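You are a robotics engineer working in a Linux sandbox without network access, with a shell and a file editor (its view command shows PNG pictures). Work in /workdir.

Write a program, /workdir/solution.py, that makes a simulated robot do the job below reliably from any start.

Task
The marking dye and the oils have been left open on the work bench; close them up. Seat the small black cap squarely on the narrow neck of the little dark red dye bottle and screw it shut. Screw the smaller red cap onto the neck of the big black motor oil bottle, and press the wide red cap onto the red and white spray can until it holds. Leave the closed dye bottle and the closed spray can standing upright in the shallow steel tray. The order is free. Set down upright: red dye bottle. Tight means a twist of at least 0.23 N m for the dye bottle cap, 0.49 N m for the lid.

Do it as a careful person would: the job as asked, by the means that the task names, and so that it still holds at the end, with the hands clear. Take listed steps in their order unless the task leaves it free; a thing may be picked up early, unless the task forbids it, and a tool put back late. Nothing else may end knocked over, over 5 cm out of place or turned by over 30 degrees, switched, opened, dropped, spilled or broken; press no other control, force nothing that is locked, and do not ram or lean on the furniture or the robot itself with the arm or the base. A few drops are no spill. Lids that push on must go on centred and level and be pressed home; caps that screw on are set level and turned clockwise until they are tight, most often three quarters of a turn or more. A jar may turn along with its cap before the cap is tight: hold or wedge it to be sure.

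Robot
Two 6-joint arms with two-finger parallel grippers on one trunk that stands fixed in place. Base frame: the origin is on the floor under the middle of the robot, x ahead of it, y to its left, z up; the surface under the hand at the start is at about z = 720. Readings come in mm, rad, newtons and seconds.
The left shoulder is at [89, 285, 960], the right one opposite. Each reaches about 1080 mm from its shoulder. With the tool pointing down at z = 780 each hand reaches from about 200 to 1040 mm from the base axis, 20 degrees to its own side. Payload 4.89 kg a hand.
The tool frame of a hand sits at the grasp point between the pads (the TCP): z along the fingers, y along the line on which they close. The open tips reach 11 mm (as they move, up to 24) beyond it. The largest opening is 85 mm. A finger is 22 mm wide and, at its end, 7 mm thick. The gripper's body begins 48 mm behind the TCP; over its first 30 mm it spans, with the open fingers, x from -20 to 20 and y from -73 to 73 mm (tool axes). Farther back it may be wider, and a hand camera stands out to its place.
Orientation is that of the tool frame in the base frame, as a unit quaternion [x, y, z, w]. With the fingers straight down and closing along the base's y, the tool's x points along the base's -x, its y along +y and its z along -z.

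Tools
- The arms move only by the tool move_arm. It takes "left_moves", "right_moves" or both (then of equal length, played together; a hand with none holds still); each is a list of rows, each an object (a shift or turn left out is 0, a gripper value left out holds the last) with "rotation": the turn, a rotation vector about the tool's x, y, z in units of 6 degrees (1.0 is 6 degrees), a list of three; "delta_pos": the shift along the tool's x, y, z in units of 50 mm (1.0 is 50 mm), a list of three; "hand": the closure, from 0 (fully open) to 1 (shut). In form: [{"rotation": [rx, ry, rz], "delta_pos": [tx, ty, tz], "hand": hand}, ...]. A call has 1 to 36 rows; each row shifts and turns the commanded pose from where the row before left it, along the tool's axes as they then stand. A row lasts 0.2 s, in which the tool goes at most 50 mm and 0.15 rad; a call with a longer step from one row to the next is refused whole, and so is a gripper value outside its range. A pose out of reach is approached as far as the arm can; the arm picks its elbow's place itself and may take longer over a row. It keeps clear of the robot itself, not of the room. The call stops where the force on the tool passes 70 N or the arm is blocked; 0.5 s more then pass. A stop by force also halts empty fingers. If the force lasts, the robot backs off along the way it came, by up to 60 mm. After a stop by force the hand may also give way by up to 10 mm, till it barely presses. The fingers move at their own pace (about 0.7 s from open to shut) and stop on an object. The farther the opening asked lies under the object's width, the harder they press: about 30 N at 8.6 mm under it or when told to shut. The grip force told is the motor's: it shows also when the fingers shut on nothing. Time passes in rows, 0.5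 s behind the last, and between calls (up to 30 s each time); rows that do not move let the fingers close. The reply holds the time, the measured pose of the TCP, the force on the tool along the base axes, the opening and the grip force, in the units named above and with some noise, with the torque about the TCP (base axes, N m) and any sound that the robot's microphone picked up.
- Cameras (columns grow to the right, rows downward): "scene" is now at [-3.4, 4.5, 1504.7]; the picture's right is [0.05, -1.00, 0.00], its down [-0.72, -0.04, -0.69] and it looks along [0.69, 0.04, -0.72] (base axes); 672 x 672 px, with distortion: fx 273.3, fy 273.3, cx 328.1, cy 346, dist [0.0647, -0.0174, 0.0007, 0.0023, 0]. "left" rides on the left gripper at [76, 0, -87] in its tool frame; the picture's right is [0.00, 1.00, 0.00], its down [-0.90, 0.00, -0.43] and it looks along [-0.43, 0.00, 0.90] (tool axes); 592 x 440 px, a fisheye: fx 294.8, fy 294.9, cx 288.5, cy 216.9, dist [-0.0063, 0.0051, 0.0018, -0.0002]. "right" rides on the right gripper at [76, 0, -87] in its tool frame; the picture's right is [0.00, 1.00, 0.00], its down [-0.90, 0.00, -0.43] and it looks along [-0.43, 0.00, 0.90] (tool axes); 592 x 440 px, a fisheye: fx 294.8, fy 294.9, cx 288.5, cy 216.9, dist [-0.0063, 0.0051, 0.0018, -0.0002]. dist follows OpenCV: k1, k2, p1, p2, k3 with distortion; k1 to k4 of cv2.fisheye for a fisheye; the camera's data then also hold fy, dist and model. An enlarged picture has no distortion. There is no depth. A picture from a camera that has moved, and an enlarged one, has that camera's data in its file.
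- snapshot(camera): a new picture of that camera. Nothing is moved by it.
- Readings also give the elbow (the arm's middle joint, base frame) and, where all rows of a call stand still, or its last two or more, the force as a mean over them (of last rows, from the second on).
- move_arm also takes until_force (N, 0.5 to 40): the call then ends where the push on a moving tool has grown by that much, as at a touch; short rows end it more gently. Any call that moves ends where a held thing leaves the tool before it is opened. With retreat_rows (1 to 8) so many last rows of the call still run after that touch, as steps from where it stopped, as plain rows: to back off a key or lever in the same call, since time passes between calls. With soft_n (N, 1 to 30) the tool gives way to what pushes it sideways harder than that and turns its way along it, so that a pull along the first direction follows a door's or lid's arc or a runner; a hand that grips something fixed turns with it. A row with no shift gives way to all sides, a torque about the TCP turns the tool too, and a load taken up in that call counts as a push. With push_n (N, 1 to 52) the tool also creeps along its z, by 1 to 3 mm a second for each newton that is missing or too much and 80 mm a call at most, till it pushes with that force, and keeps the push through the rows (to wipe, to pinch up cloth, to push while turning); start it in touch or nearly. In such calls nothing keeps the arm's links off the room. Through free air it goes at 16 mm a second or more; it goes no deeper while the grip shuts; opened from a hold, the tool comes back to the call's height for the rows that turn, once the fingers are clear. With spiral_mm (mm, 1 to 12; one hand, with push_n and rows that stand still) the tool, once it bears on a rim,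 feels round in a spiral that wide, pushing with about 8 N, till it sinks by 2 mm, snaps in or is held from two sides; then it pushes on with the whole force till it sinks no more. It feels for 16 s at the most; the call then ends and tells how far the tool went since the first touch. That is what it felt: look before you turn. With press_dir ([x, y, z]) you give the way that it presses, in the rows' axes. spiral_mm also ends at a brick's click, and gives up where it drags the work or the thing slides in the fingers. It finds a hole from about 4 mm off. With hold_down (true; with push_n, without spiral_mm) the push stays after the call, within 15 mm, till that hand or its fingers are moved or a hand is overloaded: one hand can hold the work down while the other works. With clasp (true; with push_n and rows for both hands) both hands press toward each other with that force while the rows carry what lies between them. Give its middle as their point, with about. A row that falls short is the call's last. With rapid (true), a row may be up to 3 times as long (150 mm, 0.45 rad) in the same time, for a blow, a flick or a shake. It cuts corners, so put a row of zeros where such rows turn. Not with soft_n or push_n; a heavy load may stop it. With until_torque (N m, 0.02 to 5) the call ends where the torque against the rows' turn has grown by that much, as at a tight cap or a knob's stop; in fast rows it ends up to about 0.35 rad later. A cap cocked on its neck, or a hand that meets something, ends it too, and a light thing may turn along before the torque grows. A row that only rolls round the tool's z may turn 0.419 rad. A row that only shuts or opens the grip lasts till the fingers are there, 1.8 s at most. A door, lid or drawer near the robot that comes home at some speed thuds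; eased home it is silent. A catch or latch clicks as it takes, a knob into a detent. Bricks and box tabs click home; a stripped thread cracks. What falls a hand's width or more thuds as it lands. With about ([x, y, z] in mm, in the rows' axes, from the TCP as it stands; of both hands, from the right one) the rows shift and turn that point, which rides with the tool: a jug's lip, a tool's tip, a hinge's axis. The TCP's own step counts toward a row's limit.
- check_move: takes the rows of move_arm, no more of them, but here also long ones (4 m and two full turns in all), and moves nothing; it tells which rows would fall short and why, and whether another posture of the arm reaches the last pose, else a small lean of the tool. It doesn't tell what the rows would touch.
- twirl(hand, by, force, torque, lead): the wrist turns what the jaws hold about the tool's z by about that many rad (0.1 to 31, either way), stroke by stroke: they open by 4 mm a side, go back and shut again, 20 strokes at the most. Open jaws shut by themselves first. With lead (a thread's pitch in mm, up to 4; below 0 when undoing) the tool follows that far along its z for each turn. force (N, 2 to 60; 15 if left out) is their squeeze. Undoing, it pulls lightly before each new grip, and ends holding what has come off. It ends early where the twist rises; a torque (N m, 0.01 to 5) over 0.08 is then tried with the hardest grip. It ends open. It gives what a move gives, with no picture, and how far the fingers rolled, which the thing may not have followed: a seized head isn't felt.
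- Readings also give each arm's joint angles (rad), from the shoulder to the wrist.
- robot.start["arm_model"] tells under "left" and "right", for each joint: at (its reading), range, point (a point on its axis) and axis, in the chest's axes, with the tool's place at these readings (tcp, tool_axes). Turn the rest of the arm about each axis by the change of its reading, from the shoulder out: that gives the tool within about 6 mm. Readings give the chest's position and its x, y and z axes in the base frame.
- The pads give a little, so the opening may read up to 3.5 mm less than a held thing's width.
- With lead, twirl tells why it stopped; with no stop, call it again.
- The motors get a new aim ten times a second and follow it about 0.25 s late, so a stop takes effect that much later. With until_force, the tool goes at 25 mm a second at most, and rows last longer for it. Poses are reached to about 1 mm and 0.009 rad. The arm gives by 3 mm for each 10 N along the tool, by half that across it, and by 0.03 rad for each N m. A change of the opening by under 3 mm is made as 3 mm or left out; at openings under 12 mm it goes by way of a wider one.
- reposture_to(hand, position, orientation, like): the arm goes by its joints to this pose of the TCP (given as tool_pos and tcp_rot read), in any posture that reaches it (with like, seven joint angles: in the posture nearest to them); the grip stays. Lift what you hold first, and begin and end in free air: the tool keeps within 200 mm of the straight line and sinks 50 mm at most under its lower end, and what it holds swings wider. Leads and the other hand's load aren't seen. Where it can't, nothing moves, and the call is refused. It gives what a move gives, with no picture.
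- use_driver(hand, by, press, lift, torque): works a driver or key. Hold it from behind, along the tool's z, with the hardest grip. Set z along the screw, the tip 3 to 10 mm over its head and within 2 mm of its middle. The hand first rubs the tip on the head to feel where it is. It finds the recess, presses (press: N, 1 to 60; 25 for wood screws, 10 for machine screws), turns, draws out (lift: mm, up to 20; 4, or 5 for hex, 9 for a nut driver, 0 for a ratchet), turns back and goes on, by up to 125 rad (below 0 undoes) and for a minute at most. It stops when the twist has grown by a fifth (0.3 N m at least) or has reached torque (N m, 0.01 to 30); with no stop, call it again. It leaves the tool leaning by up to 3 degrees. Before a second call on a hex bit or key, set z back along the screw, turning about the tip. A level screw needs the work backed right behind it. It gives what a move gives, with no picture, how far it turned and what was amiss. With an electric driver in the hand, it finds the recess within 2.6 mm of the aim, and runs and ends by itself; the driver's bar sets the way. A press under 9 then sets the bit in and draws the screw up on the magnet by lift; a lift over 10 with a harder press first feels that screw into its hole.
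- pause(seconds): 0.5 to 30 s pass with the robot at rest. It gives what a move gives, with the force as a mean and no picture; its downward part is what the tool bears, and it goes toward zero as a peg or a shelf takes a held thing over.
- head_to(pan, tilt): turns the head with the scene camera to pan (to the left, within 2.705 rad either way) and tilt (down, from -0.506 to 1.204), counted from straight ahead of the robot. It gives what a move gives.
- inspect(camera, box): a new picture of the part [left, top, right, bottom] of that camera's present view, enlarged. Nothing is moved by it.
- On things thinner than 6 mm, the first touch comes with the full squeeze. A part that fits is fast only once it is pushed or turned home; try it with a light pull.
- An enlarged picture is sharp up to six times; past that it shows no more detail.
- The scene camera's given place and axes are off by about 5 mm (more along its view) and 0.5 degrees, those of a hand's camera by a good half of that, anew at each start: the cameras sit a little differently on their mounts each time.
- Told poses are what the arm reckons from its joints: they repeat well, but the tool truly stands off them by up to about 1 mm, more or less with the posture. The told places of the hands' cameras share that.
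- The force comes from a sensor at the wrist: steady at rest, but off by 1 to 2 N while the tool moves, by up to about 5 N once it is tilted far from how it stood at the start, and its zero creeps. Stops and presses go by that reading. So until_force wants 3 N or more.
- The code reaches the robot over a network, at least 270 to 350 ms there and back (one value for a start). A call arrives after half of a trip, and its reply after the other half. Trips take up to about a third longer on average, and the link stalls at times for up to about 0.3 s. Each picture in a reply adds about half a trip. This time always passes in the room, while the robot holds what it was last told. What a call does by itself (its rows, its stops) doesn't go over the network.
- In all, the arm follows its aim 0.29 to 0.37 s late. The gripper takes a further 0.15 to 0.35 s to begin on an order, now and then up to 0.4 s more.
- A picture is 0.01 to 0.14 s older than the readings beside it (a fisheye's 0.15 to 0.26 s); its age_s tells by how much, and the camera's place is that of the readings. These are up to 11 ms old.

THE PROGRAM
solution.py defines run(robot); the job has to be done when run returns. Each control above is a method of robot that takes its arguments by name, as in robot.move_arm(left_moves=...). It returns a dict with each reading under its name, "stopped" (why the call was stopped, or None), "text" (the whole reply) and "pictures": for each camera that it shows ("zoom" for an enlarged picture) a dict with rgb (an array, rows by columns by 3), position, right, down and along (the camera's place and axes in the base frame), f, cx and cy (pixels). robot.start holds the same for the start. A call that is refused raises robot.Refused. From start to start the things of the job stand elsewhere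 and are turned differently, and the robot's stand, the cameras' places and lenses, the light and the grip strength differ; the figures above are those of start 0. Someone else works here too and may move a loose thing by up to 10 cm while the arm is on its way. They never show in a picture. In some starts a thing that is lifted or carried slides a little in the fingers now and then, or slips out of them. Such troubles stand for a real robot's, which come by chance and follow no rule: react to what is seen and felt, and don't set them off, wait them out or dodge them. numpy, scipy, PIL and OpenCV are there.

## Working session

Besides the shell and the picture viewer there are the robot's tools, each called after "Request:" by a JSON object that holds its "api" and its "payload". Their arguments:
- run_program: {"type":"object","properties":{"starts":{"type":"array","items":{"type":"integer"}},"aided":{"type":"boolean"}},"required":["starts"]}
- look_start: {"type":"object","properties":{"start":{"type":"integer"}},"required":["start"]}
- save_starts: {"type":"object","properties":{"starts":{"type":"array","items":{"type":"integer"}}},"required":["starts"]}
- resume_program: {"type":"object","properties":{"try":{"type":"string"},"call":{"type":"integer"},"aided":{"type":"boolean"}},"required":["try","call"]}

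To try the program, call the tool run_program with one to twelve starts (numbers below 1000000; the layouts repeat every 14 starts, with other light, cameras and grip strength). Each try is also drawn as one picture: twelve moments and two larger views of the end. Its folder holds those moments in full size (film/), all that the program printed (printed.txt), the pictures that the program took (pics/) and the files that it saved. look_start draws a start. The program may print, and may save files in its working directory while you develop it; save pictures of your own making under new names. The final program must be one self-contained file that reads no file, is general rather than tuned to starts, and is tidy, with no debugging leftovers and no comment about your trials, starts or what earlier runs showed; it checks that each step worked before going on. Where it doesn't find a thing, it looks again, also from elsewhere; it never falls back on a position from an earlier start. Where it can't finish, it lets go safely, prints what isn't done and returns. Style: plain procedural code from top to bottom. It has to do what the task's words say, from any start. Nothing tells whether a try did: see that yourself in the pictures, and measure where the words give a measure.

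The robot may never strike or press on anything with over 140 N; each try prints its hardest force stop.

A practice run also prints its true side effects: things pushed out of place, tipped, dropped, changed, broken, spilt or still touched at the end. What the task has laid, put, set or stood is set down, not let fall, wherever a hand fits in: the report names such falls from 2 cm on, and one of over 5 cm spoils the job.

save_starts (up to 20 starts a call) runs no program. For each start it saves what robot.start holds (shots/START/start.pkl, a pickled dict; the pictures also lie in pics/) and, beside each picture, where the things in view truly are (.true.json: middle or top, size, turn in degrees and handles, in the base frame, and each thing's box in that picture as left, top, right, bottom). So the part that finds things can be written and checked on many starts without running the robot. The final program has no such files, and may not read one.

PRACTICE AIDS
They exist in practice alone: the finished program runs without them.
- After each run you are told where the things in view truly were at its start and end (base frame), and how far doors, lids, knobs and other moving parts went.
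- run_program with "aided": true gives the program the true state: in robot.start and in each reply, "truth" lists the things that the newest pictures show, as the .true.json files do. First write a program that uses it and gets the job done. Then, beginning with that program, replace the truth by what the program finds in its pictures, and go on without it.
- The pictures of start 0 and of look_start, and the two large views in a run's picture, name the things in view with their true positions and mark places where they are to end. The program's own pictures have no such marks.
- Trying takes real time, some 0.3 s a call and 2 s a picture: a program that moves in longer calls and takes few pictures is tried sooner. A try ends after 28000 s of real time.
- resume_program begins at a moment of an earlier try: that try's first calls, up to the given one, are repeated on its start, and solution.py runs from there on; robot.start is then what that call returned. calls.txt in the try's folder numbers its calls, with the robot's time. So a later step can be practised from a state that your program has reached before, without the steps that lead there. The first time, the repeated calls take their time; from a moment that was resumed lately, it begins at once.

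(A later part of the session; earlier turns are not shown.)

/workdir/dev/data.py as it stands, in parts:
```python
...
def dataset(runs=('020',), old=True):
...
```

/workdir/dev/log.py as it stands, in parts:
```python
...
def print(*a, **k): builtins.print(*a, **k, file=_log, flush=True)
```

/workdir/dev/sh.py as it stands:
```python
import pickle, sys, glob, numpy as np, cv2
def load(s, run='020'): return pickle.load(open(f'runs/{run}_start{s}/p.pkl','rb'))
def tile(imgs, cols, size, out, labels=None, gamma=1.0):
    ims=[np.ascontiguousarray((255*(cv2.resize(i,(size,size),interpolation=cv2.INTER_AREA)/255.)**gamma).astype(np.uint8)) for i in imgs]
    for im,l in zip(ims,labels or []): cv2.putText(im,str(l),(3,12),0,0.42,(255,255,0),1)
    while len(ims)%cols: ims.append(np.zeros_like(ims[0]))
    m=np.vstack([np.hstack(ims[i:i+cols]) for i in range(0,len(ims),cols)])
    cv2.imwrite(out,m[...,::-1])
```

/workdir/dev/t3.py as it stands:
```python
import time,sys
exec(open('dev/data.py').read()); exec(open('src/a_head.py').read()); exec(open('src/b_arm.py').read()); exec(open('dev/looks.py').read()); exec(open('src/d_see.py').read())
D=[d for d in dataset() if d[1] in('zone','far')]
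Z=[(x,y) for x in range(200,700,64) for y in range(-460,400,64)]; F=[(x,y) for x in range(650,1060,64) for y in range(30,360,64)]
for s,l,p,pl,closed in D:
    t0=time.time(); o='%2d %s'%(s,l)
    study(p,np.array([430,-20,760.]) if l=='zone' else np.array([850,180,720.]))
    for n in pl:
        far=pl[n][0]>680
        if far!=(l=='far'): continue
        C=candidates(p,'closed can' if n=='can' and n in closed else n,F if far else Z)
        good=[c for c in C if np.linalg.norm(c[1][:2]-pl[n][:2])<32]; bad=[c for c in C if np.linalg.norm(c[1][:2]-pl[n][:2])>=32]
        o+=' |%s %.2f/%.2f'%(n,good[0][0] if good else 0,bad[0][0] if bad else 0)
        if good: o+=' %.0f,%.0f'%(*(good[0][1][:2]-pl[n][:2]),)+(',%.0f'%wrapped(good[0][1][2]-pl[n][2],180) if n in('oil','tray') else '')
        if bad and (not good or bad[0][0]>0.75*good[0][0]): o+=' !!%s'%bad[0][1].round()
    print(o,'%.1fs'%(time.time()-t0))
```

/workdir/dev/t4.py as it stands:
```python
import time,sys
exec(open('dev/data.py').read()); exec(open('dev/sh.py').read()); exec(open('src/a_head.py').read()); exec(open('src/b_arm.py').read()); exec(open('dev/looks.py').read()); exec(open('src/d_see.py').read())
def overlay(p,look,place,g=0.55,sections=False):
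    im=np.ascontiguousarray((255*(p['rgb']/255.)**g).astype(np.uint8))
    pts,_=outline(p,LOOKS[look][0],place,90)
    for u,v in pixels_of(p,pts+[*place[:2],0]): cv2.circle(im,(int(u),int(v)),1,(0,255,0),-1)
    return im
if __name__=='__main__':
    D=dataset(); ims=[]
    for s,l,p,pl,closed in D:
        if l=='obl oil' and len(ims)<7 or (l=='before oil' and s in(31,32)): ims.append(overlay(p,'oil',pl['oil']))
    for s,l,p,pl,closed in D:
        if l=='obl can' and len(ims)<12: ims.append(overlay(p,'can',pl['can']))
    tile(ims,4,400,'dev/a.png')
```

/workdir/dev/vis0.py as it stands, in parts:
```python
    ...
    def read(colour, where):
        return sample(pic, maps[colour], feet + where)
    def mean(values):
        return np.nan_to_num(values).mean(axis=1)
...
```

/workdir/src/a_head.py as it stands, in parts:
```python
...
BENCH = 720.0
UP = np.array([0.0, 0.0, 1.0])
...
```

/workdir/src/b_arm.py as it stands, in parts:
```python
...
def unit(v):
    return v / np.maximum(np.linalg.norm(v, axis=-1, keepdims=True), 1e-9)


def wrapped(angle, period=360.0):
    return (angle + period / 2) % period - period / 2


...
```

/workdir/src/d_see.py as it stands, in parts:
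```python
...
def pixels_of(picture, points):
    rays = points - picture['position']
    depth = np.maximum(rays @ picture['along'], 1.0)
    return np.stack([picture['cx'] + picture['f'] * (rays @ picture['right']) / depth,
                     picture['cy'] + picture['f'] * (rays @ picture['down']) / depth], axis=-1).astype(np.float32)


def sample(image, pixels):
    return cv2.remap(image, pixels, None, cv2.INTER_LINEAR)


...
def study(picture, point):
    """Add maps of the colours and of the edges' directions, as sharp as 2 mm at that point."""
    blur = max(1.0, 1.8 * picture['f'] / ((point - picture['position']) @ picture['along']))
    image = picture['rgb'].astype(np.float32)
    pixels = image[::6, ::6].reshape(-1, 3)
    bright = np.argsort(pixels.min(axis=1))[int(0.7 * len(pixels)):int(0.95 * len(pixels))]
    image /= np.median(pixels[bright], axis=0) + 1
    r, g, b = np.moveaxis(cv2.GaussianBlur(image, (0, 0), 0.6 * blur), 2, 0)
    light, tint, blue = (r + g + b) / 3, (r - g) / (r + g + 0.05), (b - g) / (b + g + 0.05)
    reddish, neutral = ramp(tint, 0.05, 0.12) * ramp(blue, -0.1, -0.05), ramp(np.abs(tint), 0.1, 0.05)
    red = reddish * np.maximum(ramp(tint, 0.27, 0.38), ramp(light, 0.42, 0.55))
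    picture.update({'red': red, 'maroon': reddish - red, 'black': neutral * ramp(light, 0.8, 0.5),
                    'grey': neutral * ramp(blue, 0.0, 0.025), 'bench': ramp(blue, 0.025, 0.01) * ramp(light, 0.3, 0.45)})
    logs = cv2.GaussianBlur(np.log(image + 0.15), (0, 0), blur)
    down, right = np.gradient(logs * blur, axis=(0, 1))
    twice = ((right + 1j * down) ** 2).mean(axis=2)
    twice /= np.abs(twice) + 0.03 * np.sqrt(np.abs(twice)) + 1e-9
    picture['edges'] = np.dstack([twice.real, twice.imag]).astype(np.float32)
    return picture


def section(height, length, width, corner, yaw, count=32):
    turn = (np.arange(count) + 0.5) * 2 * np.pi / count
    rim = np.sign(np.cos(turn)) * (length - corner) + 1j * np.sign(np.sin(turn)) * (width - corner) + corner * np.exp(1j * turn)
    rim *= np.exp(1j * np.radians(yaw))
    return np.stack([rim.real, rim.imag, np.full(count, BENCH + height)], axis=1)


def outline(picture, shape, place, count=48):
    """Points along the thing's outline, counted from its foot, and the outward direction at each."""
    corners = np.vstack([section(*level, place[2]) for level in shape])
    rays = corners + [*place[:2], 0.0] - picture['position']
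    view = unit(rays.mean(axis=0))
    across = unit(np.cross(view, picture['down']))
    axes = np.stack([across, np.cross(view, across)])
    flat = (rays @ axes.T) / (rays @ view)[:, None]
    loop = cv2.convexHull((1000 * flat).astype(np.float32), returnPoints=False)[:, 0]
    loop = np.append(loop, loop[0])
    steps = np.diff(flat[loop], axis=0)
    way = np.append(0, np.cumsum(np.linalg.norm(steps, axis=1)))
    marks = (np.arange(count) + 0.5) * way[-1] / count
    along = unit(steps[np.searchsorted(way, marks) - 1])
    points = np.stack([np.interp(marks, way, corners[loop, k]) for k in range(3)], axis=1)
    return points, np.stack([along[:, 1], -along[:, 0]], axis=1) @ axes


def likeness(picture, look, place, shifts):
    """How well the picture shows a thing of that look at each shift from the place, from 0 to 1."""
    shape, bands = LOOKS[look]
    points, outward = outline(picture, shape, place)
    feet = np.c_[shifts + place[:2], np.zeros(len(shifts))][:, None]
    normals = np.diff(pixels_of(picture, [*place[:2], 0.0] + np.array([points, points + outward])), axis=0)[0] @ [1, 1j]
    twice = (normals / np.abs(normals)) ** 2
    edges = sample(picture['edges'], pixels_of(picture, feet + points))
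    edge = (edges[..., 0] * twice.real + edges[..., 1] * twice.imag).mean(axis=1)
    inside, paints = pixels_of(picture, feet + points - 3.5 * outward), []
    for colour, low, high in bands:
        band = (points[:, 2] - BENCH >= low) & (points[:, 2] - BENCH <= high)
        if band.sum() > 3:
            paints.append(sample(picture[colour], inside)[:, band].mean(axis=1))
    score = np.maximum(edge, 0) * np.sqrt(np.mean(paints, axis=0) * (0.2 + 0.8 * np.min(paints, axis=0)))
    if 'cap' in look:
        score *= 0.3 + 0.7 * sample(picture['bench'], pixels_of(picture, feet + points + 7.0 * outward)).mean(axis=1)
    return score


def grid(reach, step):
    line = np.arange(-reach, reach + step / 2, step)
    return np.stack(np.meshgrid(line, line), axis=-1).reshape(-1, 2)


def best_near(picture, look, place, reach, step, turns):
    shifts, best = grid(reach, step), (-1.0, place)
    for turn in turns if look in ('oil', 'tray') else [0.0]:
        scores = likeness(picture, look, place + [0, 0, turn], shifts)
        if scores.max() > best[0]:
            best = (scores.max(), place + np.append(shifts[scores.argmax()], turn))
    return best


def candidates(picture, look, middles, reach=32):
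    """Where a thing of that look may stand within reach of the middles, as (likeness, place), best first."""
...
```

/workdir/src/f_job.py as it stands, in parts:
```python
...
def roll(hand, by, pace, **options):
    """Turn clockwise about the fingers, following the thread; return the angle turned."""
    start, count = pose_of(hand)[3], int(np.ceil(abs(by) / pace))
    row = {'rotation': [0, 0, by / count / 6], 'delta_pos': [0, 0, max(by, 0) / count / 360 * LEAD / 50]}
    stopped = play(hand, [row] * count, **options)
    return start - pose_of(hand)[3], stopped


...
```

View /workdir/dev/a.png

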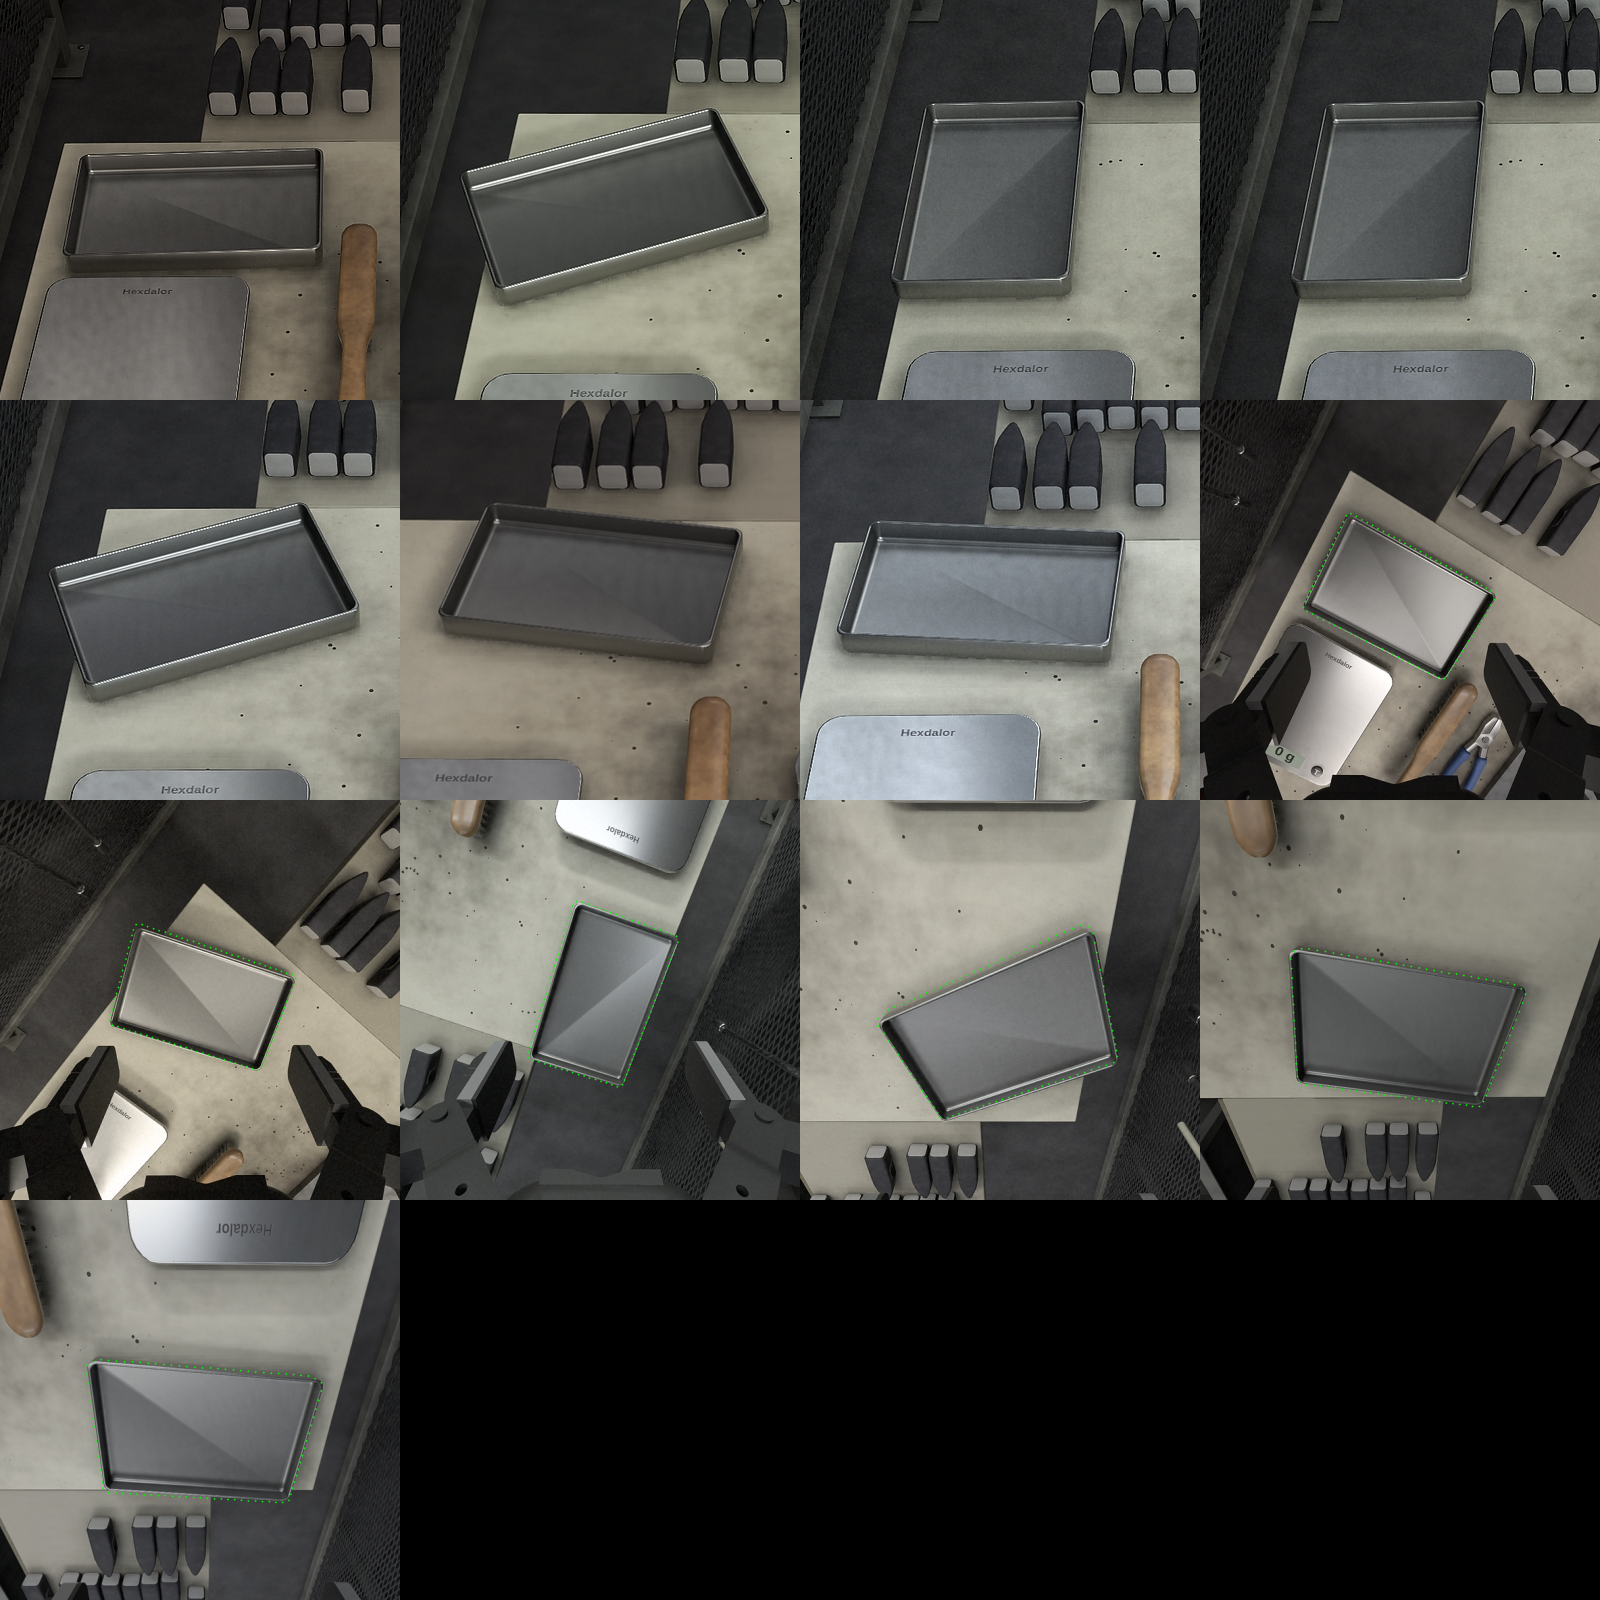

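```bash
cd /workdir; python - <<'E'
s=open('src/d_see.py').read()
old=s[s.index("    logs = cv2.GaussianBlur"):s.index("    return picture")]
new='''    down, right = np.gradient(cv2.GaussianBlur(np.log(image + 0.15), (0, 0), 0.6 * blur) * blur, axis=(0, 1))
    edges = np.dstack([(right ** 2 - down ** 2).mean(axis=2), (2 * right * down).mean(axis=2), (right ** 2 + down ** 2).mean(axis=2)])
    edges = cv2.GaussianBlur(edges, (0, 0), 0.7 * blur)
    picture['edges'] = edges[..., :2] / (edges[..., 2:] + 0.04 * np.sqrt(edges[..., 2:]) + 1e-9)
'''
s=s.replace(old,new)
old=s[s.index("def likeness("):s.index("def grid(")]
new='''def edge_match(picture, feet, points, along):
    """How well edges in the picture follow the closed line of points, in all of its parts, for each foot."""
    tangents = np.diff(pixels_of(picture, feet.mean(axis=0) + np.array([points, points + along])), axis=0)[0] @ [1, 1j]
    twice = -(tangents / (np.abs(tangents) + 1e-9)) ** 2
    edges = sample(picture['edges'], pixels_of(picture, feet + points))
    parts = (edges[..., 0] * twice.real + edges[..., 1] * twice.imag).reshape(len(feet), 8, -1).mean(axis=2)
    return np.exp(np.log(np.maximum(parts, 0) + 0.1).mean(axis=1)) - 0.1


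def likeness(picture, look, place, shifts):
    """How well the picture shows a thing of that look at each shift from the place, from 0 to 1."""
    shape, rims, bands = LOOKS[look]
    points, along, outward = outline(picture, shape, place)
    feet = np.c_[shifts + place[:2], np.zeros(len(shifts))][:, None]
    edges = [edge_match(picture, feet, points, along)]
    for rim in rims:
        ring = section(*rim, place[2])
        edges.append(edge_match(picture, feet, ring, unit(np.roll(ring, -1, axis=0) - np.roll(ring, 1, axis=0))))
    inside, paints = pixels_of(picture, feet + points - (30.0 if look == 'tray' else 3.5) * outward), []
    for colour, low, high in bands:
        band = (points[:, 2] - BENCH >= low) & (points[:, 2] - BENCH <= high)
        if band.sum() > 3:
            paints.append(sample(picture[colour], inside)[:, band].mean(axis=1))
    score = np.mean(edges, axis=0) * np.sqrt(np.mean(paints, axis=0) * (0.2 + 0.8 * np.min(paints, axis=0)))
    if 'cap' in look:
        score *= 0.3 + 0.7 * sample(picture['bench'], pixels_of(picture, feet + points + 7.0 * outward)).mean(axis=1)
    return score


'''
s=s.replace(old,new)
old=s[s.index("def section("):s.index("def outline(")]
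new='''def section(height, length, width, corner, yaw, count=32):
    """Points at even steps round a level rectangle with rounded corners."""
    turn = (np.arange(65) + 0.5) * np.pi / 32
    rim = np.sign(np.cos(turn)) * (length - corner) + 1j * np.sign(np.sin(turn)) * (width - corner) + corner * np.exp(1j * turn)
    way = np.append(0, np.cumsum(np.abs(np.diff(rim))))
    rim = np.interp((np.arange(count) + 0.5) * way[-1] / count, way, rim) * np.exp(1j * np.radians(yaw))
    return np.stack([rim.real, rim.imag, np.full(count, BENCH + height)], axis=1)


'''
s=s.replace(old,new)
s=s.replace("corners = np.vstack([section(*level, place[2]) for level in shape])","corners = np.vstack([section(*level, place[2], 96) for level in shape])")
s=s.replace("    return points, np.stack([along[:, 1], -along[:, 0]], axis=1) @ axes","    return points, along @ axes, np.stack([along[:, 1], -along[:, 0]], axis=1) @ axes")
open('src/d_see.py','w').write(s)
E
sed -i 's/pts,_=outline/pts,_,_=outline/' dev/t4.py
cat > dev/looks.py <<'E'
def rounds(*rings): return [(z, r, r, r) for z, r in rings]
LOOKS = {
    'dye cap': (rounds((0, 14), (13, 14), (14, 13)), [], [('black', 0, 14)]),
    'oil cap': (rounds((0, 20), (20.5, 20), (22, 18.5)), [], [('red', 0, 22)]),
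    'can cap': (rounds((0, 33), (43, 33), (46, 30)), [], [('red', 0, 46)]),
    'dye': (rounds((0, 26), (3, 28), (99, 28), (112, 23), (125, 12)), [], [('maroon', 0, 120)]),
    'can': (rounds((0, 33), (120, 33), (135, 26)), rounds((146, 16)), [('red', 0, 3), ('grey', 100, 146)]),
    'closed can': (rounds((0, 33), (173, 33), (176, 30)), [], [('red', 0, 3), ('grey', 70, 120), ('red', 135, 176)]),
    'oil': ([(0, 55, 26, 12), (5, 58.5, 29, 14), (140, 58.5, 29, 14), (165, 45, 24, 16)], rounds((220,15)), [('black', 0, 195)]),
    'tray': ([(0, 108, 68, 6), (22, 110, 70, 6)], [(22,109,69,6)], [('grey', 0, 22)]),
}
E
cat > dev/t5.py <<'E'
# fit shape parameters by coordinate search
__name__='x'
exec(open('dev/t4.py').read())
name=sys.argv[1]
D=[d for d in dataset() if name not in d[4] and (d[1] in('obl '+name,'nadir '+name) or d[1]=='zone' and name!='tray' or (name=='tray' and d[1] in('far','tray') and d[3]['can'][0]<600) or (name=='oil' and d[1]=='cal left' and d[0]<30))]
print(len(D))
P=[]
for s,l,p,pl,closed in D:
    study(p,np.array([*pl[name][:2],850. if name!='tray' else 730]))
    sc,q=best_near(p,name,pl[name]*1,28 if l in('zone','far') else 6,2,[0]); P.append(q)
def build(v):
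    if name=='oil': return ([(0,v[0]-3,v[1]-3,v[2]),(4,v[0],v[1],v[2]),(v[3],v[4],v[5],v[6]),(v[7],v[8],v[9],min(v[9],16))],rounds((v[10],v[11])),LOOKS[name][2])
    if name=='can': return (rounds((0,v[0]),(v[1],v[2]),(v[3],v[4])),rounds((v[5],v[6])),LOOKS[name][2])
    if name=='dye': return (rounds((0,v[0]-2),(3,v[0]),(v[1],v[2]),(v[3],v[4]),(v[5],v[6])),[],LOOKS[name][2])
    if name=='tray': return ([(0,v[0],v[1],6),(22,v[2],v[3],6)],[(v[4],v[5],v[6],6)],LOOKS[name][2])
v=np.array({'oil':[58,29,14,140,58,29,14,165,45,24,220,15],'can':[33,120,33,135,26,146,16],'dye':[28,99,28,112,23,125,12],'tray':[108,68,110,70,22,109,69]}[name],float)
def total(v,update=False):
    LOOKS[name]=build(v); t=[]
    for i,(d,q) in enumerate(zip(D,P)):
        sc,q2=best_near(d[2],name,q,3,1,[0]); t.append(sc)
        if update: P[i]=q2
    return np.mean(t)
best=total(v,True); print(best)
for step in (4,4,2,2,1,1,.5):
    for k in range(len(v)):
        for sg in (1,-1):
            while True:
                w=v.copy(); w[k]+=sg*step*(2 if v[k]>90 and name!='tray' else .5); t=total(w)
                if t>best+1e-4: v,best=w,t
                else: break
    best=total(v,True)
print(v,best)
E
export OMP_NUM_THREADS=1; (python dev/t5.py oil > /tmp/m1 & (python dev/t5.py can; python dev/t5.py dye; python dev/t5.py tray) > /tmp/m2; wait); cat /tmp/m1 /tmp/m2
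```

```text
50
0.5826039992740605
[ 54.    22.    13.5  152.    57.    25.    16.   174.    47.25  24.5
 218.    16.  ] 0.6908515643747088
37
0.34555517889804305
35
0.8718590519778271
[ 27.25 103.    27.75 104.    23.   133.    12.75] 0.8837626259765123
29
0.736025162999802
[106.   65.5 108.5  68.   21.5 108.5  68.5] 0.7536208614891435
numpy/_core/fromnumeric.py:3860: RuntimeWarning: Mean of empty slice.
  return _methods._mean(a, axis=axis, dtype=dtype,
numpy/_core/_methods.py:144: RuntimeWarning: invalid value encountered in scalar divide
  ret = ret.dtype.type(ret / rcount)
Traceback (most recent call last):
  File "/workdir/dev/t5.py", line 28, in <module>
    w=v.copy(); w[k]+=sg*step*(2 if v[k]>90 and name!='tray' else .5); t=total(w)
                                                                         ~~~~~^^^
  File "/workdir/dev/t5.py", line 20, in total
    sc,q2=best_near(d[2],name,q,3,1,[0]); t.append(sc)
          ~~~~~~~~~^^^^^^^^^^^^^^^^^^^^^
  File "<string>", line 104, in best_near
  File "<string>", line 90, in likeness
ValueError: zero-size array to reduction operation minimum which has no identity
```

```bash
cd /workdir; python - <<'E'
s=open('dev/looks.py').read()
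s=s.replace("""[(0, 55, 26, 12), (5, 58.5, 29, 14), (140, 58.5, 29, 14), (165, 45, 24, 16)], rounds((220,15))""","""[(0, 53, 22, 14), (152, 57, 25, 16), (174, 47, 24, 16)], rounds((219, 15.5))""")
s=s.replace("[(0, 108, 68, 6), (22, 110, 70, 6)], [(22,109,69,6)]","[(0, 106, 66, 6), (22, 109, 69, 6)], [(22, 109, 69, 6)]")
s=s.replace("rounds((0, 26), (3, 28), (99, 28), (112, 23), (125, 12))","rounds((0, 25), (3, 27.5), (102, 28), (133, 12.5))").replace("('maroon', 0, 120)","('maroon', 0, 125)")
s=s.replace("('grey', 100, 146)","('grey', 80, 146)")
open('dev/looks.py','w').write(s)
E
python dev/t5.py can; python dev/t3.py | cut -c1-200
```

```text
37
0.3384987376432038
28 zone |dye 0.70/0.12 -4,-2 |oil 0.68/0.28 -13,2,0 |can 0.29/0.09 5,2 |can cap 0.73/0.06 -3,2 |dye cap 0.87/0.25 -3,-1 |oil cap 0.82/0.31 -1,0 4.6s
28 far |tray 0.73/0.42 -14,0,1 1.4s
28 zone |oil 0.50/0.28 1,1,-1 3.4s
28 far |dye 0.62/0.29 -13,1 |tray 0.34/0.36 -13,-1,-1 !![736. 260.  11.] |can 0.53/0.07 -8,1 1.5s
29 zone |dye 0.82/0.09 -3,3 |oil 0.59/0.27 -10,0,-1 |can 0.48/0.10 -5,2 |oil cap 0.46/0.22 -3,5 |can cap 0.34/0.08 -5,4 |dye cap 0.87/0.28 -4,4 4.5s
29 far |tray 0.76/0.24 -9,-2,-1 1.4s
29 zone |oil 0.35/0.27 -9,3,1 !![ 482. -360.   68.] 3.8s
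29 far |dye 0.64/0.26 -9,-2 |tray 0.39/0.21 -10,-3,-1 |can 0.51/0.08 -1,1 1.8s
30 zone |dye 0.87/0.11 6,-3 |oil 0.64/0.30 2,-5,1 |can 0.38/0.11 10,-10 |can cap 0.63/0.07 6,-7 |oil cap 0.66/0.26 8,-5 |dye cap 0.87/0.21 6,-5 4.6s
30 far |tray 0.71/0.25 12,0,-1 1.4s
30 zone |oil 0.39/0.28 13,-4,0 3.4s
30 far |dye 0.55/0.12 13,-1 |tray 0.31/0.22 9,0,2 |can 0.41/0.05 20,-2 1.5s
31 zone |dye 0.90/0.07 -2,-8 |oil 0.64/0.28 -10,-7,-2 |can 0.29/0.13 -4,-9 |can cap 0.28/0.04 -3,-7 |oil cap 0.39/0.23 -1,-7 |dye cap 0.88/0.26 -3,-8 4.7s
31 far |tray 0.70/0.23 -3,-14,-1 1.7s
31 zone |oil 0.32/0.28 0,-9,1 !![ 530. -369.   67.] 4.1s
31 far |tray 0.26/0.21 -4,-12,0 !![ 1.057e+03  5.800e+01 -1.000e+00] |can 0.28/0.07 2,-10 1.7s
32 zone |dye 0.79/0.14 3,3 |oil 0.62/0.24 0,3,-2 |can 0.30/0.12 10,-2 |can cap 0.53/0.07 4,-1 |oil cap 0.66/0.24 6,1 |dye cap 0.88/0.17 3,2 5.2s
32 far |tray 0.73/0.26 4,6,1 1.7s
32 zone |dye 0.79/0.12 3,4 |oil 0.60/0.24 1,4,-3 |can 0.33/0.12 10,-2 |can cap 0.08/0.53 6,1 !![ 276. -138.    0.] |oil cap 0.66/0.28 6,1 |dye cap 0.88/0.17 3,2 5.1s
32 far |tray 0.72/0.27 4,6,1 1.6s
32 zone |oil 0.37/0.22 7,0,-2 4.1s
32 far |dye 0.67/0.24 7,6 |tray 0.31/0.24 4,4,1 !![1062.  127.   96.] |can 0.26/0.06 15,7 1.7s
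33 zone |dye 0.90/0.15 -2,-1 |oil 0.68/0.25 -13,-2,7 |can 0.32/0.13 -4,-2 |can cap 0.74/0.08 -5,0 |oil cap 0.80/0.32 -4,-1 |dye cap 0.87/0.25 -4,-1 4.8s
33 far |tray 0.76/0.33 -7,-7,1 1.5s
33 zone |oil 0.38/0.26 -1,0,19 3.7s
33 far |dye 0.57/0.19 -3,-5 |tray 0.29/0.28 -7,-7,1 !![873. 294.  14.] |can 0.54/0.11 -1,-5 1.6s
34 zone |dye 0.86/0.13 1,4 |oil 0.61/0.25 -4,1,3 |can 0.42/0.11 3,1 |can cap 0.53/0.09 1,2 |oil cap 0.66/0.24 3,3 |dye cap 0.88/0.23 2,4 4.9s
34 far |tray 0.70/0.28 5,9,-1 1.5s
34 zone |oil 0.30/0.25 5,1,-29 !![ 537. -321.   71.] 3.9s
34 far |dye 0.57/0.31 12,6 |tray 0.32/0.21 4,5,0 |can 0.68/0.10 15,9 1.7s
 1 zone |dye 0.79/0.08 -1,5 |oil 0.67/0.28 -6,3,-2 |can 0.34/0.10 2,5 |dye cap 0.86/0.17 0,5 |oil cap 0.50/0.26 2,4 |can cap 0.36/0.08 2,5 4.8s
 1 far |tray 0.77/0.39 -4,7,0 1.7s
10 zone |dye 0.89/0.11 3,6 |oil 0.73/0.20 -3,6,0 |can 0.25/0.11 5,5 |dye cap 0.85/0.17 3,6 |oil cap 0.62/0.29 4,6 |can cap 0.59/0.07 4,6 5.1s
10 far |tray 0.77/0.29 1,11,1 1.7s
12 zone |dye 0.89/0.11 -3,-5 |oil 0.59/0.26 -5,-9,-1 |can 0.44/0.12 3,-13 |dye cap 0.88/0.24 -3,-7 |oil cap 0.81/0.28 -2,-9 |can cap 0.76/0.11 -1,-11 4.7s
12 far |tray 0.70/0.30 2,-8,1 1.5s
 3 zone |dye 0.90/0.08 -1,-6 |oil 0.62/0.26 -4,-5,0 |can 0.30/0.13 2,-8 |dye cap 0.88/0.22 -1,-6 |oil cap 0.42/0.21 2,-7 |can cap 0.28/0.04 2,-8 4.7s
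 3 far |tray 0.71/0.25 2,-5,0 1.5s
 4 zone |dye 0.85/0.15 -5,5 |oil 0.65/0.25 -9,9,-2 |can 0.34/0.14 0,6 |dye cap 0.88/0.14 -4,6 |oil cap 0.65/0.26 -1,6 |can cap 0.53/0.05 -4,6 4.9s
 4 far |tray 0.73/0.30 -9,7,1 1.6s
 8 zone |dye 0.89/0.11 9,8 |oil 0.54/0.27 3,5,1 |can 0.36/0.14 8,-1 |dye cap 0.87/0.23 7,8 |oil cap 0.71/0.22 7,7 |can cap 0.56/0.07 4,3 4.6s
 8 far |tray 0.60/0.30 21,7,-1 1.4s
 9 zone |dye 0.84/0.20 7,8 |oil 0.71/0.28 3,9,3 |can 0.19/0.14 12,5 |dye cap 0.87/0.24 8,7 |oil cap 0.63/0.26 11,6 |can cap 0.55/0.05 10,6 4.7s
 9 far |tray 0.70/0.39 10,12,0 1.5s
numpy/_core/fromnumeric.py:3860: RuntimeWarning: Mean of empty slice.
  return _methods._mean(a, axis=axis, dtype=dtype,
numpy/_core/_methods.py:144: RuntimeWarning: invalid value encountered in scalar divide
  ret = ret.dtype.type(ret / rcount)
Traceback (most recent call last):
  File "/workdir/dev/t5.py", line 28, in <module>
    w=v.copy(); w[k]+=sg*step*(2 if v[k]>90 and name!='tray' else .5); t=total(w)
                                                                         ~~~~~^^^
  File "/workdir/dev/t5.py", line 20, in total
    sc,q2=best_near(d[2],name,q,3,1,[0]); t.append(sc)
          ~~~~~~~~~^^^^^^^^^^^^^^^^^^^^^
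  File "<string>", line 104, in best_near
  File "<string>", line 90, in likeness
ValueError: zero-size array to reduction operation minimum which has no identity
```

```bash
cd /workdir; python - <<'E'
s=open('src/d_see.py').read()
old=s[s.index("def likeness("):s.index("def grid(")]
new='''def likeness(picture, look, place, shifts):
    """How well the picture shows a thing of that look at each shift from the place, from 0 to 1."""
    feet = np.c_[shifts + place[:2], np.zeros(len(shifts))][:, None]
    edges, paints = [edge_match(picture, feet, *outline(picture, LOOKS[look]['body'], place))], []
    for level in LOOKS[look].get('rims', ()):
        points, along = section(level, place[2])
        edges.append(edge_match(picture, feet, points, along))
    for colour, slope, level in LOOKS[look]['paint']:
        points, along = section(level, place[2], 16)
        facing = np.cross(along, UP) * np.cos(np.radians(slope)) + UP * np.sin(np.radians(slope))
        seen = (facing * unit(picture['position'] - points - [*place[:2], 0.0])).sum(axis=1) > 0.15
        if seen.sum() > 2:
            paints.append(sample(picture[colour], pixels_of(picture, feet + points[seen])).mean(axis=1))
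    return np.mean(edges, axis=0) * np.sqrt(np.mean(paints, axis=0) * (0.1 + 0.9 * np.min(paints, axis=0)))


'''
s=s.replace(old,new)
old=s[s.index("def section("):s.index("def outline(")]
new='''def section(level, yaw, count=32):
    """Points at even steps round a level section, and the direction along it at each."""
    height, length, width, corner = level if len(level) == 4 else (level[0], *[level[1]] * 3)
    turn = (np.arange(65) + 0.5) * np.pi / 32
    rim = np.sign(np.cos(turn)) * (length - corner) + 1j * np.sign(np.sin(turn)) * (width - corner) + corner * np.exp(1j * turn)
    way = np.append(0, np.cumsum(np.abs(np.diff(rim))))
    rim = np.interp((np.arange(count) + 0.5) * way[-1] / count, way, rim) * np.exp(1j * np.radians(yaw))
    points = np.stack([rim.real, rim.imag, np.full(count, BENCH + height)], axis=1)
    return points, unit(np.roll(points, -1, axis=0) - np.roll(points, 1, axis=0))


'''
s=s.replace(old,new)
s=s.replace("corners = np.vstack([section(*level, place[2], 96) for level in shape])","corners = np.vstack([section(level, place[2], 96)[0] for level in shape])")
s=s.replace("    return points, along @ axes, np.stack([along[:, 1], -along[:, 0]], axis=1) @ axes","    return points, along @ axes").replace("and the outward direction at each","and the direction along it at each")
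s=s.replace("if look in ('oil', 'tray')","if look in ('oil', 'closed oil', 'tray')")
open('src/d_see.py','w').write(s)
E
sed -i "s/pts,_,_=outline(p,LOOKS\[look\]\[0\]/pts,_=outline(p,LOOKS[look]['body']/" dev/t4.py
cat > dev/looks.py <<'E'
OIL_BODY = [(0, 53, 22, 14), (152, 57, 25, 16), (174, 47, 24, 16)]
DYE_BODY = [(0, 25), (3, 27.5), (102, 28), (133, 12.5)]
LOOKS = {
    'dye cap': {'body': [(0, 14), (14, 14)], 'paint': [('black', 90, (14, 9)), ('bench', 90, (7, 24))]},
    'oil cap': {'body': [(0, 20), (21, 20)], 'paint': [('red', 90, (22, 15)), ('bench', 90, (11, 32))]},
    'can cap': {'body': [(0, 33), (44, 33)], 'paint': [('red', 90, (46, 27)), ('red', 0, (20, 33))]},
    'dye': {'body': DYE_BODY, 'paint': [('maroon', 40, (109, 24)), ('maroon', 0, (50, 28))]},
    'closed dye': {'body': DYE_BODY, 'paint': [('maroon', 40, (109, 24)), ('maroon', 0, (50, 28))]},
    'can': {'body': [(0, 33), (120, 33), (135, 26)], 'rims': [(146, 16)],
            'paint': [('grey', 50, (135, 24)), ('grey', 0, (85, 33)), ('red', 0, (10, 33))]},
    'closed can': {'body': [(0, 33), (174, 33)], 'paint': [('red', 90, (176, 27)), ('red', 0, (150, 33)), ('grey', 0, (85, 33))]},
    'oil': {'body': OIL_BODY, 'rims': [(219, 15.5)], 'paint': [('black', 45, (166, 49, 22, 16)), ('black', 0, (135, 57, 25, 16))]},
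    'closed oil': {'body': OIL_BODY, 'rims': [(226, 20)], 'paint': [('black', 0, (135, 57, 25, 16)), ('red', 90, (227, 15))]},
    'tray': {'body': [(0, 106, 66, 6), (22, 109, 69, 6)], 'rims': [(22, 109, 69, 6)], 'paint': [('grey', 90, (4, 80, 40, 6))]},
}
E
cat > dev/t3.py <<'E'
import time,sys
exec(open('dev/data.py').read()); exec(open('src/a_head.py').read()); exec(open('src/b_arm.py').read()); exec(open('dev/looks.py').read()); exec(open('src/d_see.py').read())
Z=[(x,y) for x in range(200,700,64) for y in range(-460,400,64)]; F=[(x,y) for x in range(650,1060,64) for y in range(30,360,64)]
R={}
mode=sys.argv[1]
for s,l,p,pl,closed in dataset():
    kind=l.split()[0]
    if (mode=='scene')!=(l in('zone','far')) or kind not in('zone','far','nadir','before','tray','scan'): continue
    if mode=='scene': names=[n for n in pl if (pl[n][0]>680)==(l=='far')]; study(p,np.array([430,-20,760.]) if l=='zone' else np.array([850,180,720.]))
    elif l=='scan':
        names=[n for n in pl if n!='tray' and (abs(pixels_of(p,np.array([*pl[n][:2],760.]))-296)<230).all()]; study(p,p['position']+400*p['along'])
    else:
        names=[l.split(' ',1)[-1]]; n=names[0]
        if n not in pl: continue
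        study(p,np.array([*pl[n][:2],720+LOOKS[n]['body'][-1][0]*(0.6 if kind=='before' else 1)]))
    for n in names:
        if s==32 and n=='can cap' and l=='zone': continue
        look='closed '+n if n in closed else n
        if mode=='scene' or l=='scan': C=candidates(p,look,F if l=='far' else Z); tol=32 if mode=='scene' else 15
        else: C=candidates(p,look,[pl[n][:2]],12)+candidates(p,look,pl[n][:2]+np.array([[50,0],[-50,0],[0,50],[0,-50],[50,50],[-50,-50],[50,-50],[-50,50]]),24); tol=15
        C.sort(key=lambda c:-c[0])
        good=[c for c in C if np.linalg.norm(c[1][:2]-pl[n][:2])<tol]; bad=[c for c in C if np.linalg.norm(c[1][:2]-pl[n][:2])>=max(tol,25)]
        R.setdefault((kind,look+('+' if n=='tray' and pl.get('can',[0])[0]>680 else '')),[]).append((good[0][0] if good else 0,bad[0][0] if bad else 0,s,np.linalg.norm(good[0][1][:2]-pl[n][:2]) if good else 99,abs(wrapped(good[0][1][2]-pl[n][2],180)) if good and n in('oil','tray') else 0))
for k,v in sorted(R.items()):
    v=np.array(v); o=np.argsort(v[:,0])[:3]; b=np.argsort(-v[:,1])[:2]
    print('%-8s %-11s n%3d med %.2f low'%(*k,len(v),np.median(v[:,0])),' '.join('%.2f(%d)'%(v[i,0],v[i,2]) for i in o),' false',' '.join('%.2f(%d)'%(v[i,1],v[i,2]) for i in b),' err %.0f/%.0f yaw %.0f'%(np.median(v[:,3]),v[:,3].max(),v[:,4].max()))
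E
export OMP_NUM_THREADS=1; (python dev/t3.py scene > /tmp/m1 & python dev/t3.py hand > /tmp/m2; wait); cat /tmp/m1 /tmp/m2
```

```text
far      closed can  n  7 med 0.41 low 0.30(32) 0.33(31) 0.38(28)  false 0.22(28) 0.17(34)  err 10/19 yaw 0
far      closed dye  n  6 med 0.57 low 0.52(34) 0.55(30) 0.55(33)  false 0.36(29) 0.36(32)  err 10/14 yaw 0
far      tray        n 15 med 0.73 low 0.62(8) 0.70(34) 0.71(12)  false 0.45(28) 0.40(9)  err 10/22 yaw 1
far      tray+       n  7 med 0.28 low 0.24(33) 0.25(31) 0.27(34)  false 0.39(28) 0.27(33)  err 11/19 yaw 4
zone     can         n 15 med 0.23 low 0.12(32) 0.12(32) 0.15(10)  false 0.12(4) 0.12(28)  err 9/15 yaw 0
zone     can cap     n 13 med 0.28 low 0.21(1) 0.23(3) 0.23(31)  false 0.11(12) 0.10(33)  err 9/14 yaw 0
zone     closed oil  n  7 med 0.59 low 0.54(30) 0.55(31) 0.55(34)  false 0.20(28) 0.17(29)  err 6/9 yaw 8
zone     dye         n 15 med 0.83 low 0.67(28) 0.78(32) 0.78(32)  false 0.17(9) 0.11(32)  err 5/11 yaw 0
zone     dye cap     n 15 med 0.87 low 0.85(10) 0.86(9) 0.86(1)  false 0.31(9) 0.30(31)  err 6/11 yaw 0
zone     oil         n 15 med 0.63 low 0.54(4) 0.56(32) 0.56(30)  false 0.30(30) 0.28(1)  err 7/13 yaw 7
zone     oil cap     n 15 med 0.81 low 0.43(31) 0.44(3) 0.56(29)  false 0.31(33) 0.30(28)  err 6/10 yaw 0
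numpy/_core/fromnumeric.py:3860: RuntimeWarning: Mean of empty slice.
  return _methods._mean(a, axis=axis, dtype=dtype,
numpy/_core/_methods.py:144: RuntimeWarning: invalid value encountered in scalar divide
  ret = ret.dtype.type(ret / rcount)
Traceback (most recent call last):
  File "/workdir/dev/t3.py", line 20, in <module>
    else: C=candidates(p,look,[pl[n][:2]],12)+candidates(p,look,pl[n][:2]+np.array([[50,0],[-50,0],[0,50],[0,-50],[50,50],[-50,-50],[50,-50],[-50,50]]),24); tol=15
                                              ~~~~~~~~~~^^^^^^^^^^^^^^^^^^^^^^^^^^^^^^^^^^^^^^^^^^^^^^^^^^^^^^^^^^^^^^^^^^^^^^^^^^^^^^^^^^^^^^^^^^^^^^^^^^^
  File "<string>", line 110, in candidates
  File "<string>", line 102, in best_near
  File "<string>", line 91, in likeness
ValueError: zero-size array to reduction operation minimum which has no identity
```

```bash
cd /workdir; cat > /tmp/v.py <<'E'
__name__='x'
exec(open('dev/t4.py').read())
D=dataset(); ims=[]
for s,l,p,pl,closed in D:
    if l=='zone' and not closed and s in(28,31,32,10,9,33) and len(ims)<18:
        study(p,np.array([430,-20,760.])); sc,q=candidates(p,'can',[pl['can'][:2]],20)[0]
        u,v=pixels_of(p,np.array([*pl['can'][:2],800.])).astype(int)
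        k=4
        def crop(im): return cv2.resize(im[v-66:v+66,u-66:u+66],None,fx=k,fy=k,interpolation=cv2.INTER_CUBIC)
        a=crop(p['rgb']); b=crop((255*np.dstack([p['red'],p['maroon'],p['grey']])).astype(np.uint8)); e=crop((255*np.dstack([np.linalg.norm(p['edges'],axis=2)]*3)).astype(np.uint8))
        pts,_=outline(p,LOOKS['can']['body'],q)
        pts=np.vstack([pts,section((146,16),0)[0],section((10,33),0,16)[0]])
        for im in(a,b,e):
            for x,y in (pixels_of(p,pts+[*q[:2],0])-[u-66,v-66]+.5)*k: cv2.circle(im,(int(x),int(y)),2,(0,255,0),-1)
        ims+=[a,b,e]
tile(ims,6,266,'dev/a.png')
E
python /tmp/v.py
```

```text
(no output)
```

View /workdir/dev/a.png

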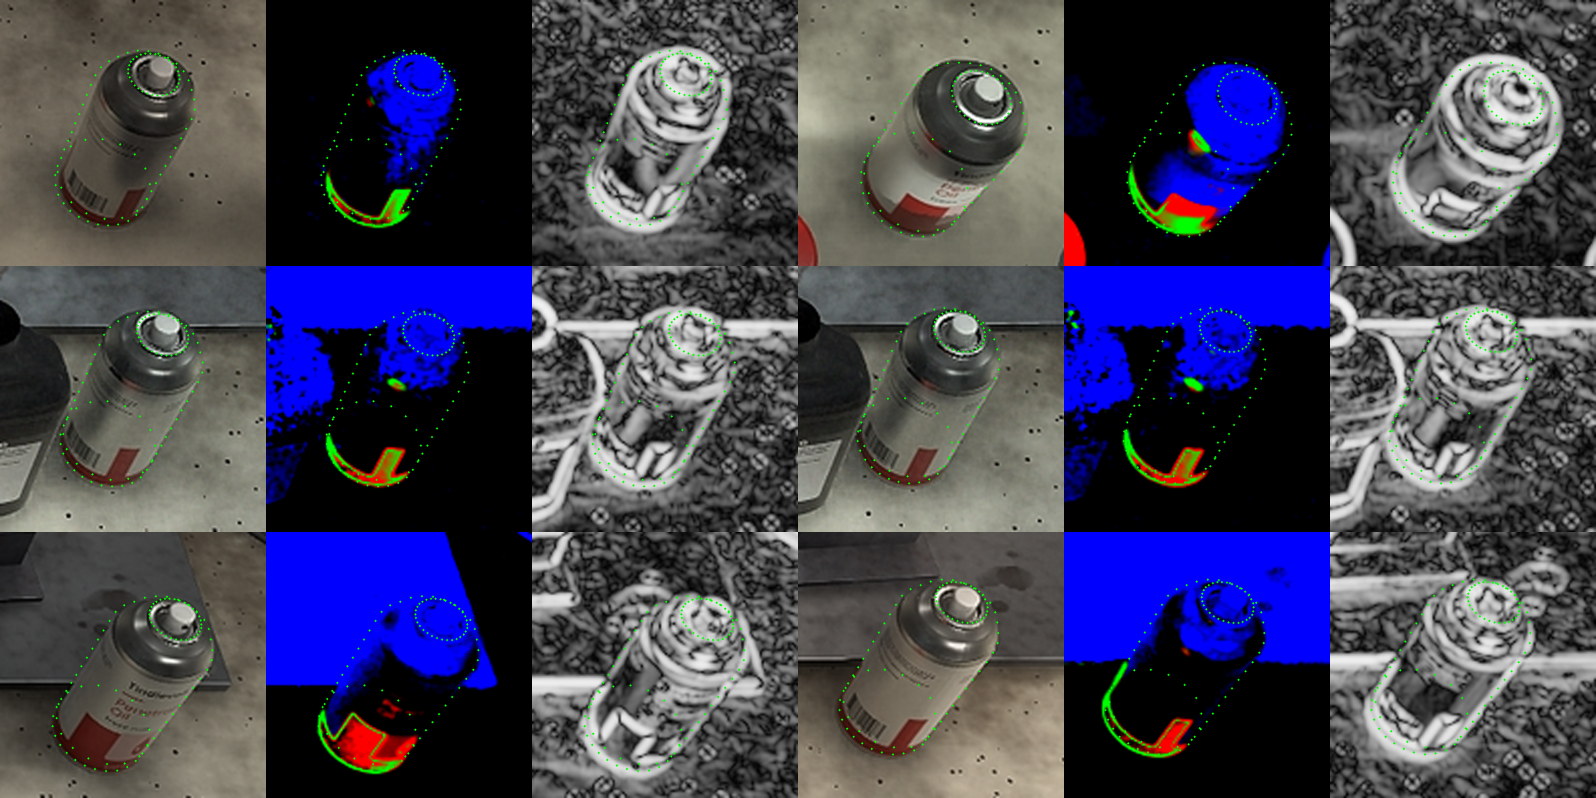

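```bash
cd /workdir; python - <<'E'
s=open('src/d_see.py').read()
s=s.replace("picture.update({'red': red, 'maroon': reddish - red,","picture.update({'reddish': reddish, 'red': red, 'maroon': reddish - red, 'neutral': neutral,")
s=s.replace("""> 0.15
        if seen.sum() > 2:""","""> 0.25
        if seen.sum() > 1:""").replace("np.sqrt(np.mean(paints, axis=0) * (0.1 + 0.9 * np.min(paints, axis=0)))","np.sqrt(np.mean(paints, axis=0) * (0.1 + 0.9 * np.min(paints, axis=0))) if paints else 0 * edges[0]")
open('src/d_see.py','w').write(s)
s=open('dev/looks.py').read()
s=s.replace("[('red', 90, (46, 27)), ('red', 0, (20, 33))]","[('red', 90, (46, 27)), ('reddish', 0, (25, 30))]")
s=s.replace("[('grey', 50, (135, 24)), ('grey', 0, (85, 33)), ('red', 0, (10, 33))]","[('grey', 70, (142, 18)), ('neutral', 0, (85, 30)), ('reddish', 0, (6, 31))]")
s=s.replace("[('red', 90, (176, 27)), ('red', 0, (150, 33)), ('grey', 0, (85, 33))]","[('red', 90, (176, 27)), ('reddish', 0, (150, 30)), ('neutral', 0, (85, 30))]")
open('dev/looks.py','w').write(s)
s=open('dev/t5.py').read()
s=s.replace("return (rounds((0,v[0]),(v[1],v[2]),(v[3],v[4])),rounds((v[5],v[6])),LOOKS[name][2])","return {**LOOKS[name],'body':[(0,v[0]),(v[1],v[2]),(v[3],v[4])],'rims':[(v[5],v[6]),(v[7],v[8]),(v[9],v[10])]}").replace("[33,120,33,135,26,146,16]","[33,120,33,135,26,146,16,120,32,160,7.5]")
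s+='''
LOOKS[name]=build(v)
for k in range(4):
    o={}
    for d,q in zip(D,P):
        feet=np.array([[[*q[:2],0]]]); a=outline(d[2],LOOKS[name]['body'],q) if k==0 else section(LOOKS[name]['rims'][k-1],0)
        o.setdefault(d[1],[]).append(edge_match(d[2],feet,*a)[0])
    print(k,{l:np.round(np.percentile(x,[0,50]),2) for l,x in o.items()})
'''
open('dev/t5.py','w').write(s)
E
python dev/t5.py can
```

```text
37
0.5726947697404766
[ 31.   116.    32.   135.    28.   151.    14.75 129.    31.   161.
   8.  ] 0.6031896497914255
0 {'zone': array([0.5 , 0.59]), 'nadir can': array([0.45, 0.58]), 'obl can': array([0.47, 0.55])}
1 {'zone': array([0.6 , 0.67]), 'nadir can': array([0.65, 0.78]), 'obl can': array([0.64, 0.73])}
2 {'zone': array([0.33, 0.48]), 'nadir can': array([0.37, 0.58]), 'obl can': array([0.53, 0.64])}
3 {'zone': array([0.45, 0.63]), 'nadir can': array([0.66, 0.72]), 'obl can': array([0.64, 0.7 ])}
```

```bash
cd /workdir; sed -i "s/'body': \[(0, 33), (120, 33), (135, 26)\], 'rims': \[(146, 16)\]/'body': [(0, 32), (118, 32.5), (135, 28)], 'rims': [(151, 15), (161, 8)]/" dev/looks.py; export OMP_NUM_THREADS=1; (python dev/t3.py scene > /tmp/m1 & python dev/t3.py hand > /tmp/m2; wait); cat /tmp/m1 /tmp/m2
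```

```text
far      closed can  n  7 med 0.47 low 0.34(32) 0.38(31) 0.38(28)  false 0.23(28) 0.18(33)  err 10/24 yaw 0
far      closed dye  n  6 med 0.59 low 0.55(30) 0.57(33) 0.57(34)  false 0.40(29) 0.39(33)  err 12/13 yaw 0
far      tray        n 15 med 0.73 low 0.62(8) 0.70(34) 0.71(12)  false 0.45(28) 0.40(9)  err 10/22 yaw 1
far      tray+       n  7 med 0.28 low 0.24(33) 0.25(31) 0.27(34)  false 0.39(28) 0.27(33)  err 11/19 yaw 4
zone     can         n 15 med 0.61 low 0.44(10) 0.50(32) 0.52(33)  false 0.16(3) 0.16(31)  err 9/12 yaw 0
zone     can cap     n 13 med 0.79 low 0.46(29) 0.46(1) 0.49(3)  false 0.11(3) 0.11(31)  err 7/12 yaw 0
zone     closed oil  n  7 med 0.59 low 0.54(30) 0.55(31) 0.58(34)  false 0.20(28) 0.17(29)  err 6/9 yaw 8
zone     dye         n 15 med 0.86 low 0.69(28) 0.78(32) 0.79(32)  false 0.18(9) 0.11(32)  err 5/11 yaw 0
zone     dye cap     n 15 med 0.87 low 0.85(10) 0.86(9) 0.86(1)  false 0.31(9) 0.30(31)  err 6/11 yaw 0
zone     oil         n 15 med 0.64 low 0.52(4) 0.56(32) 0.57(30)  false 0.30(30) 0.29(4)  err 7/13 yaw 6
zone     oil cap     n 15 med 0.81 low 0.43(31) 0.44(3) 0.56(29)  false 0.31(33) 0.30(28)  err 6/10 yaw 0bash:  3880 Killed                     python dev/t3.py hand > /tmp/m2
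```

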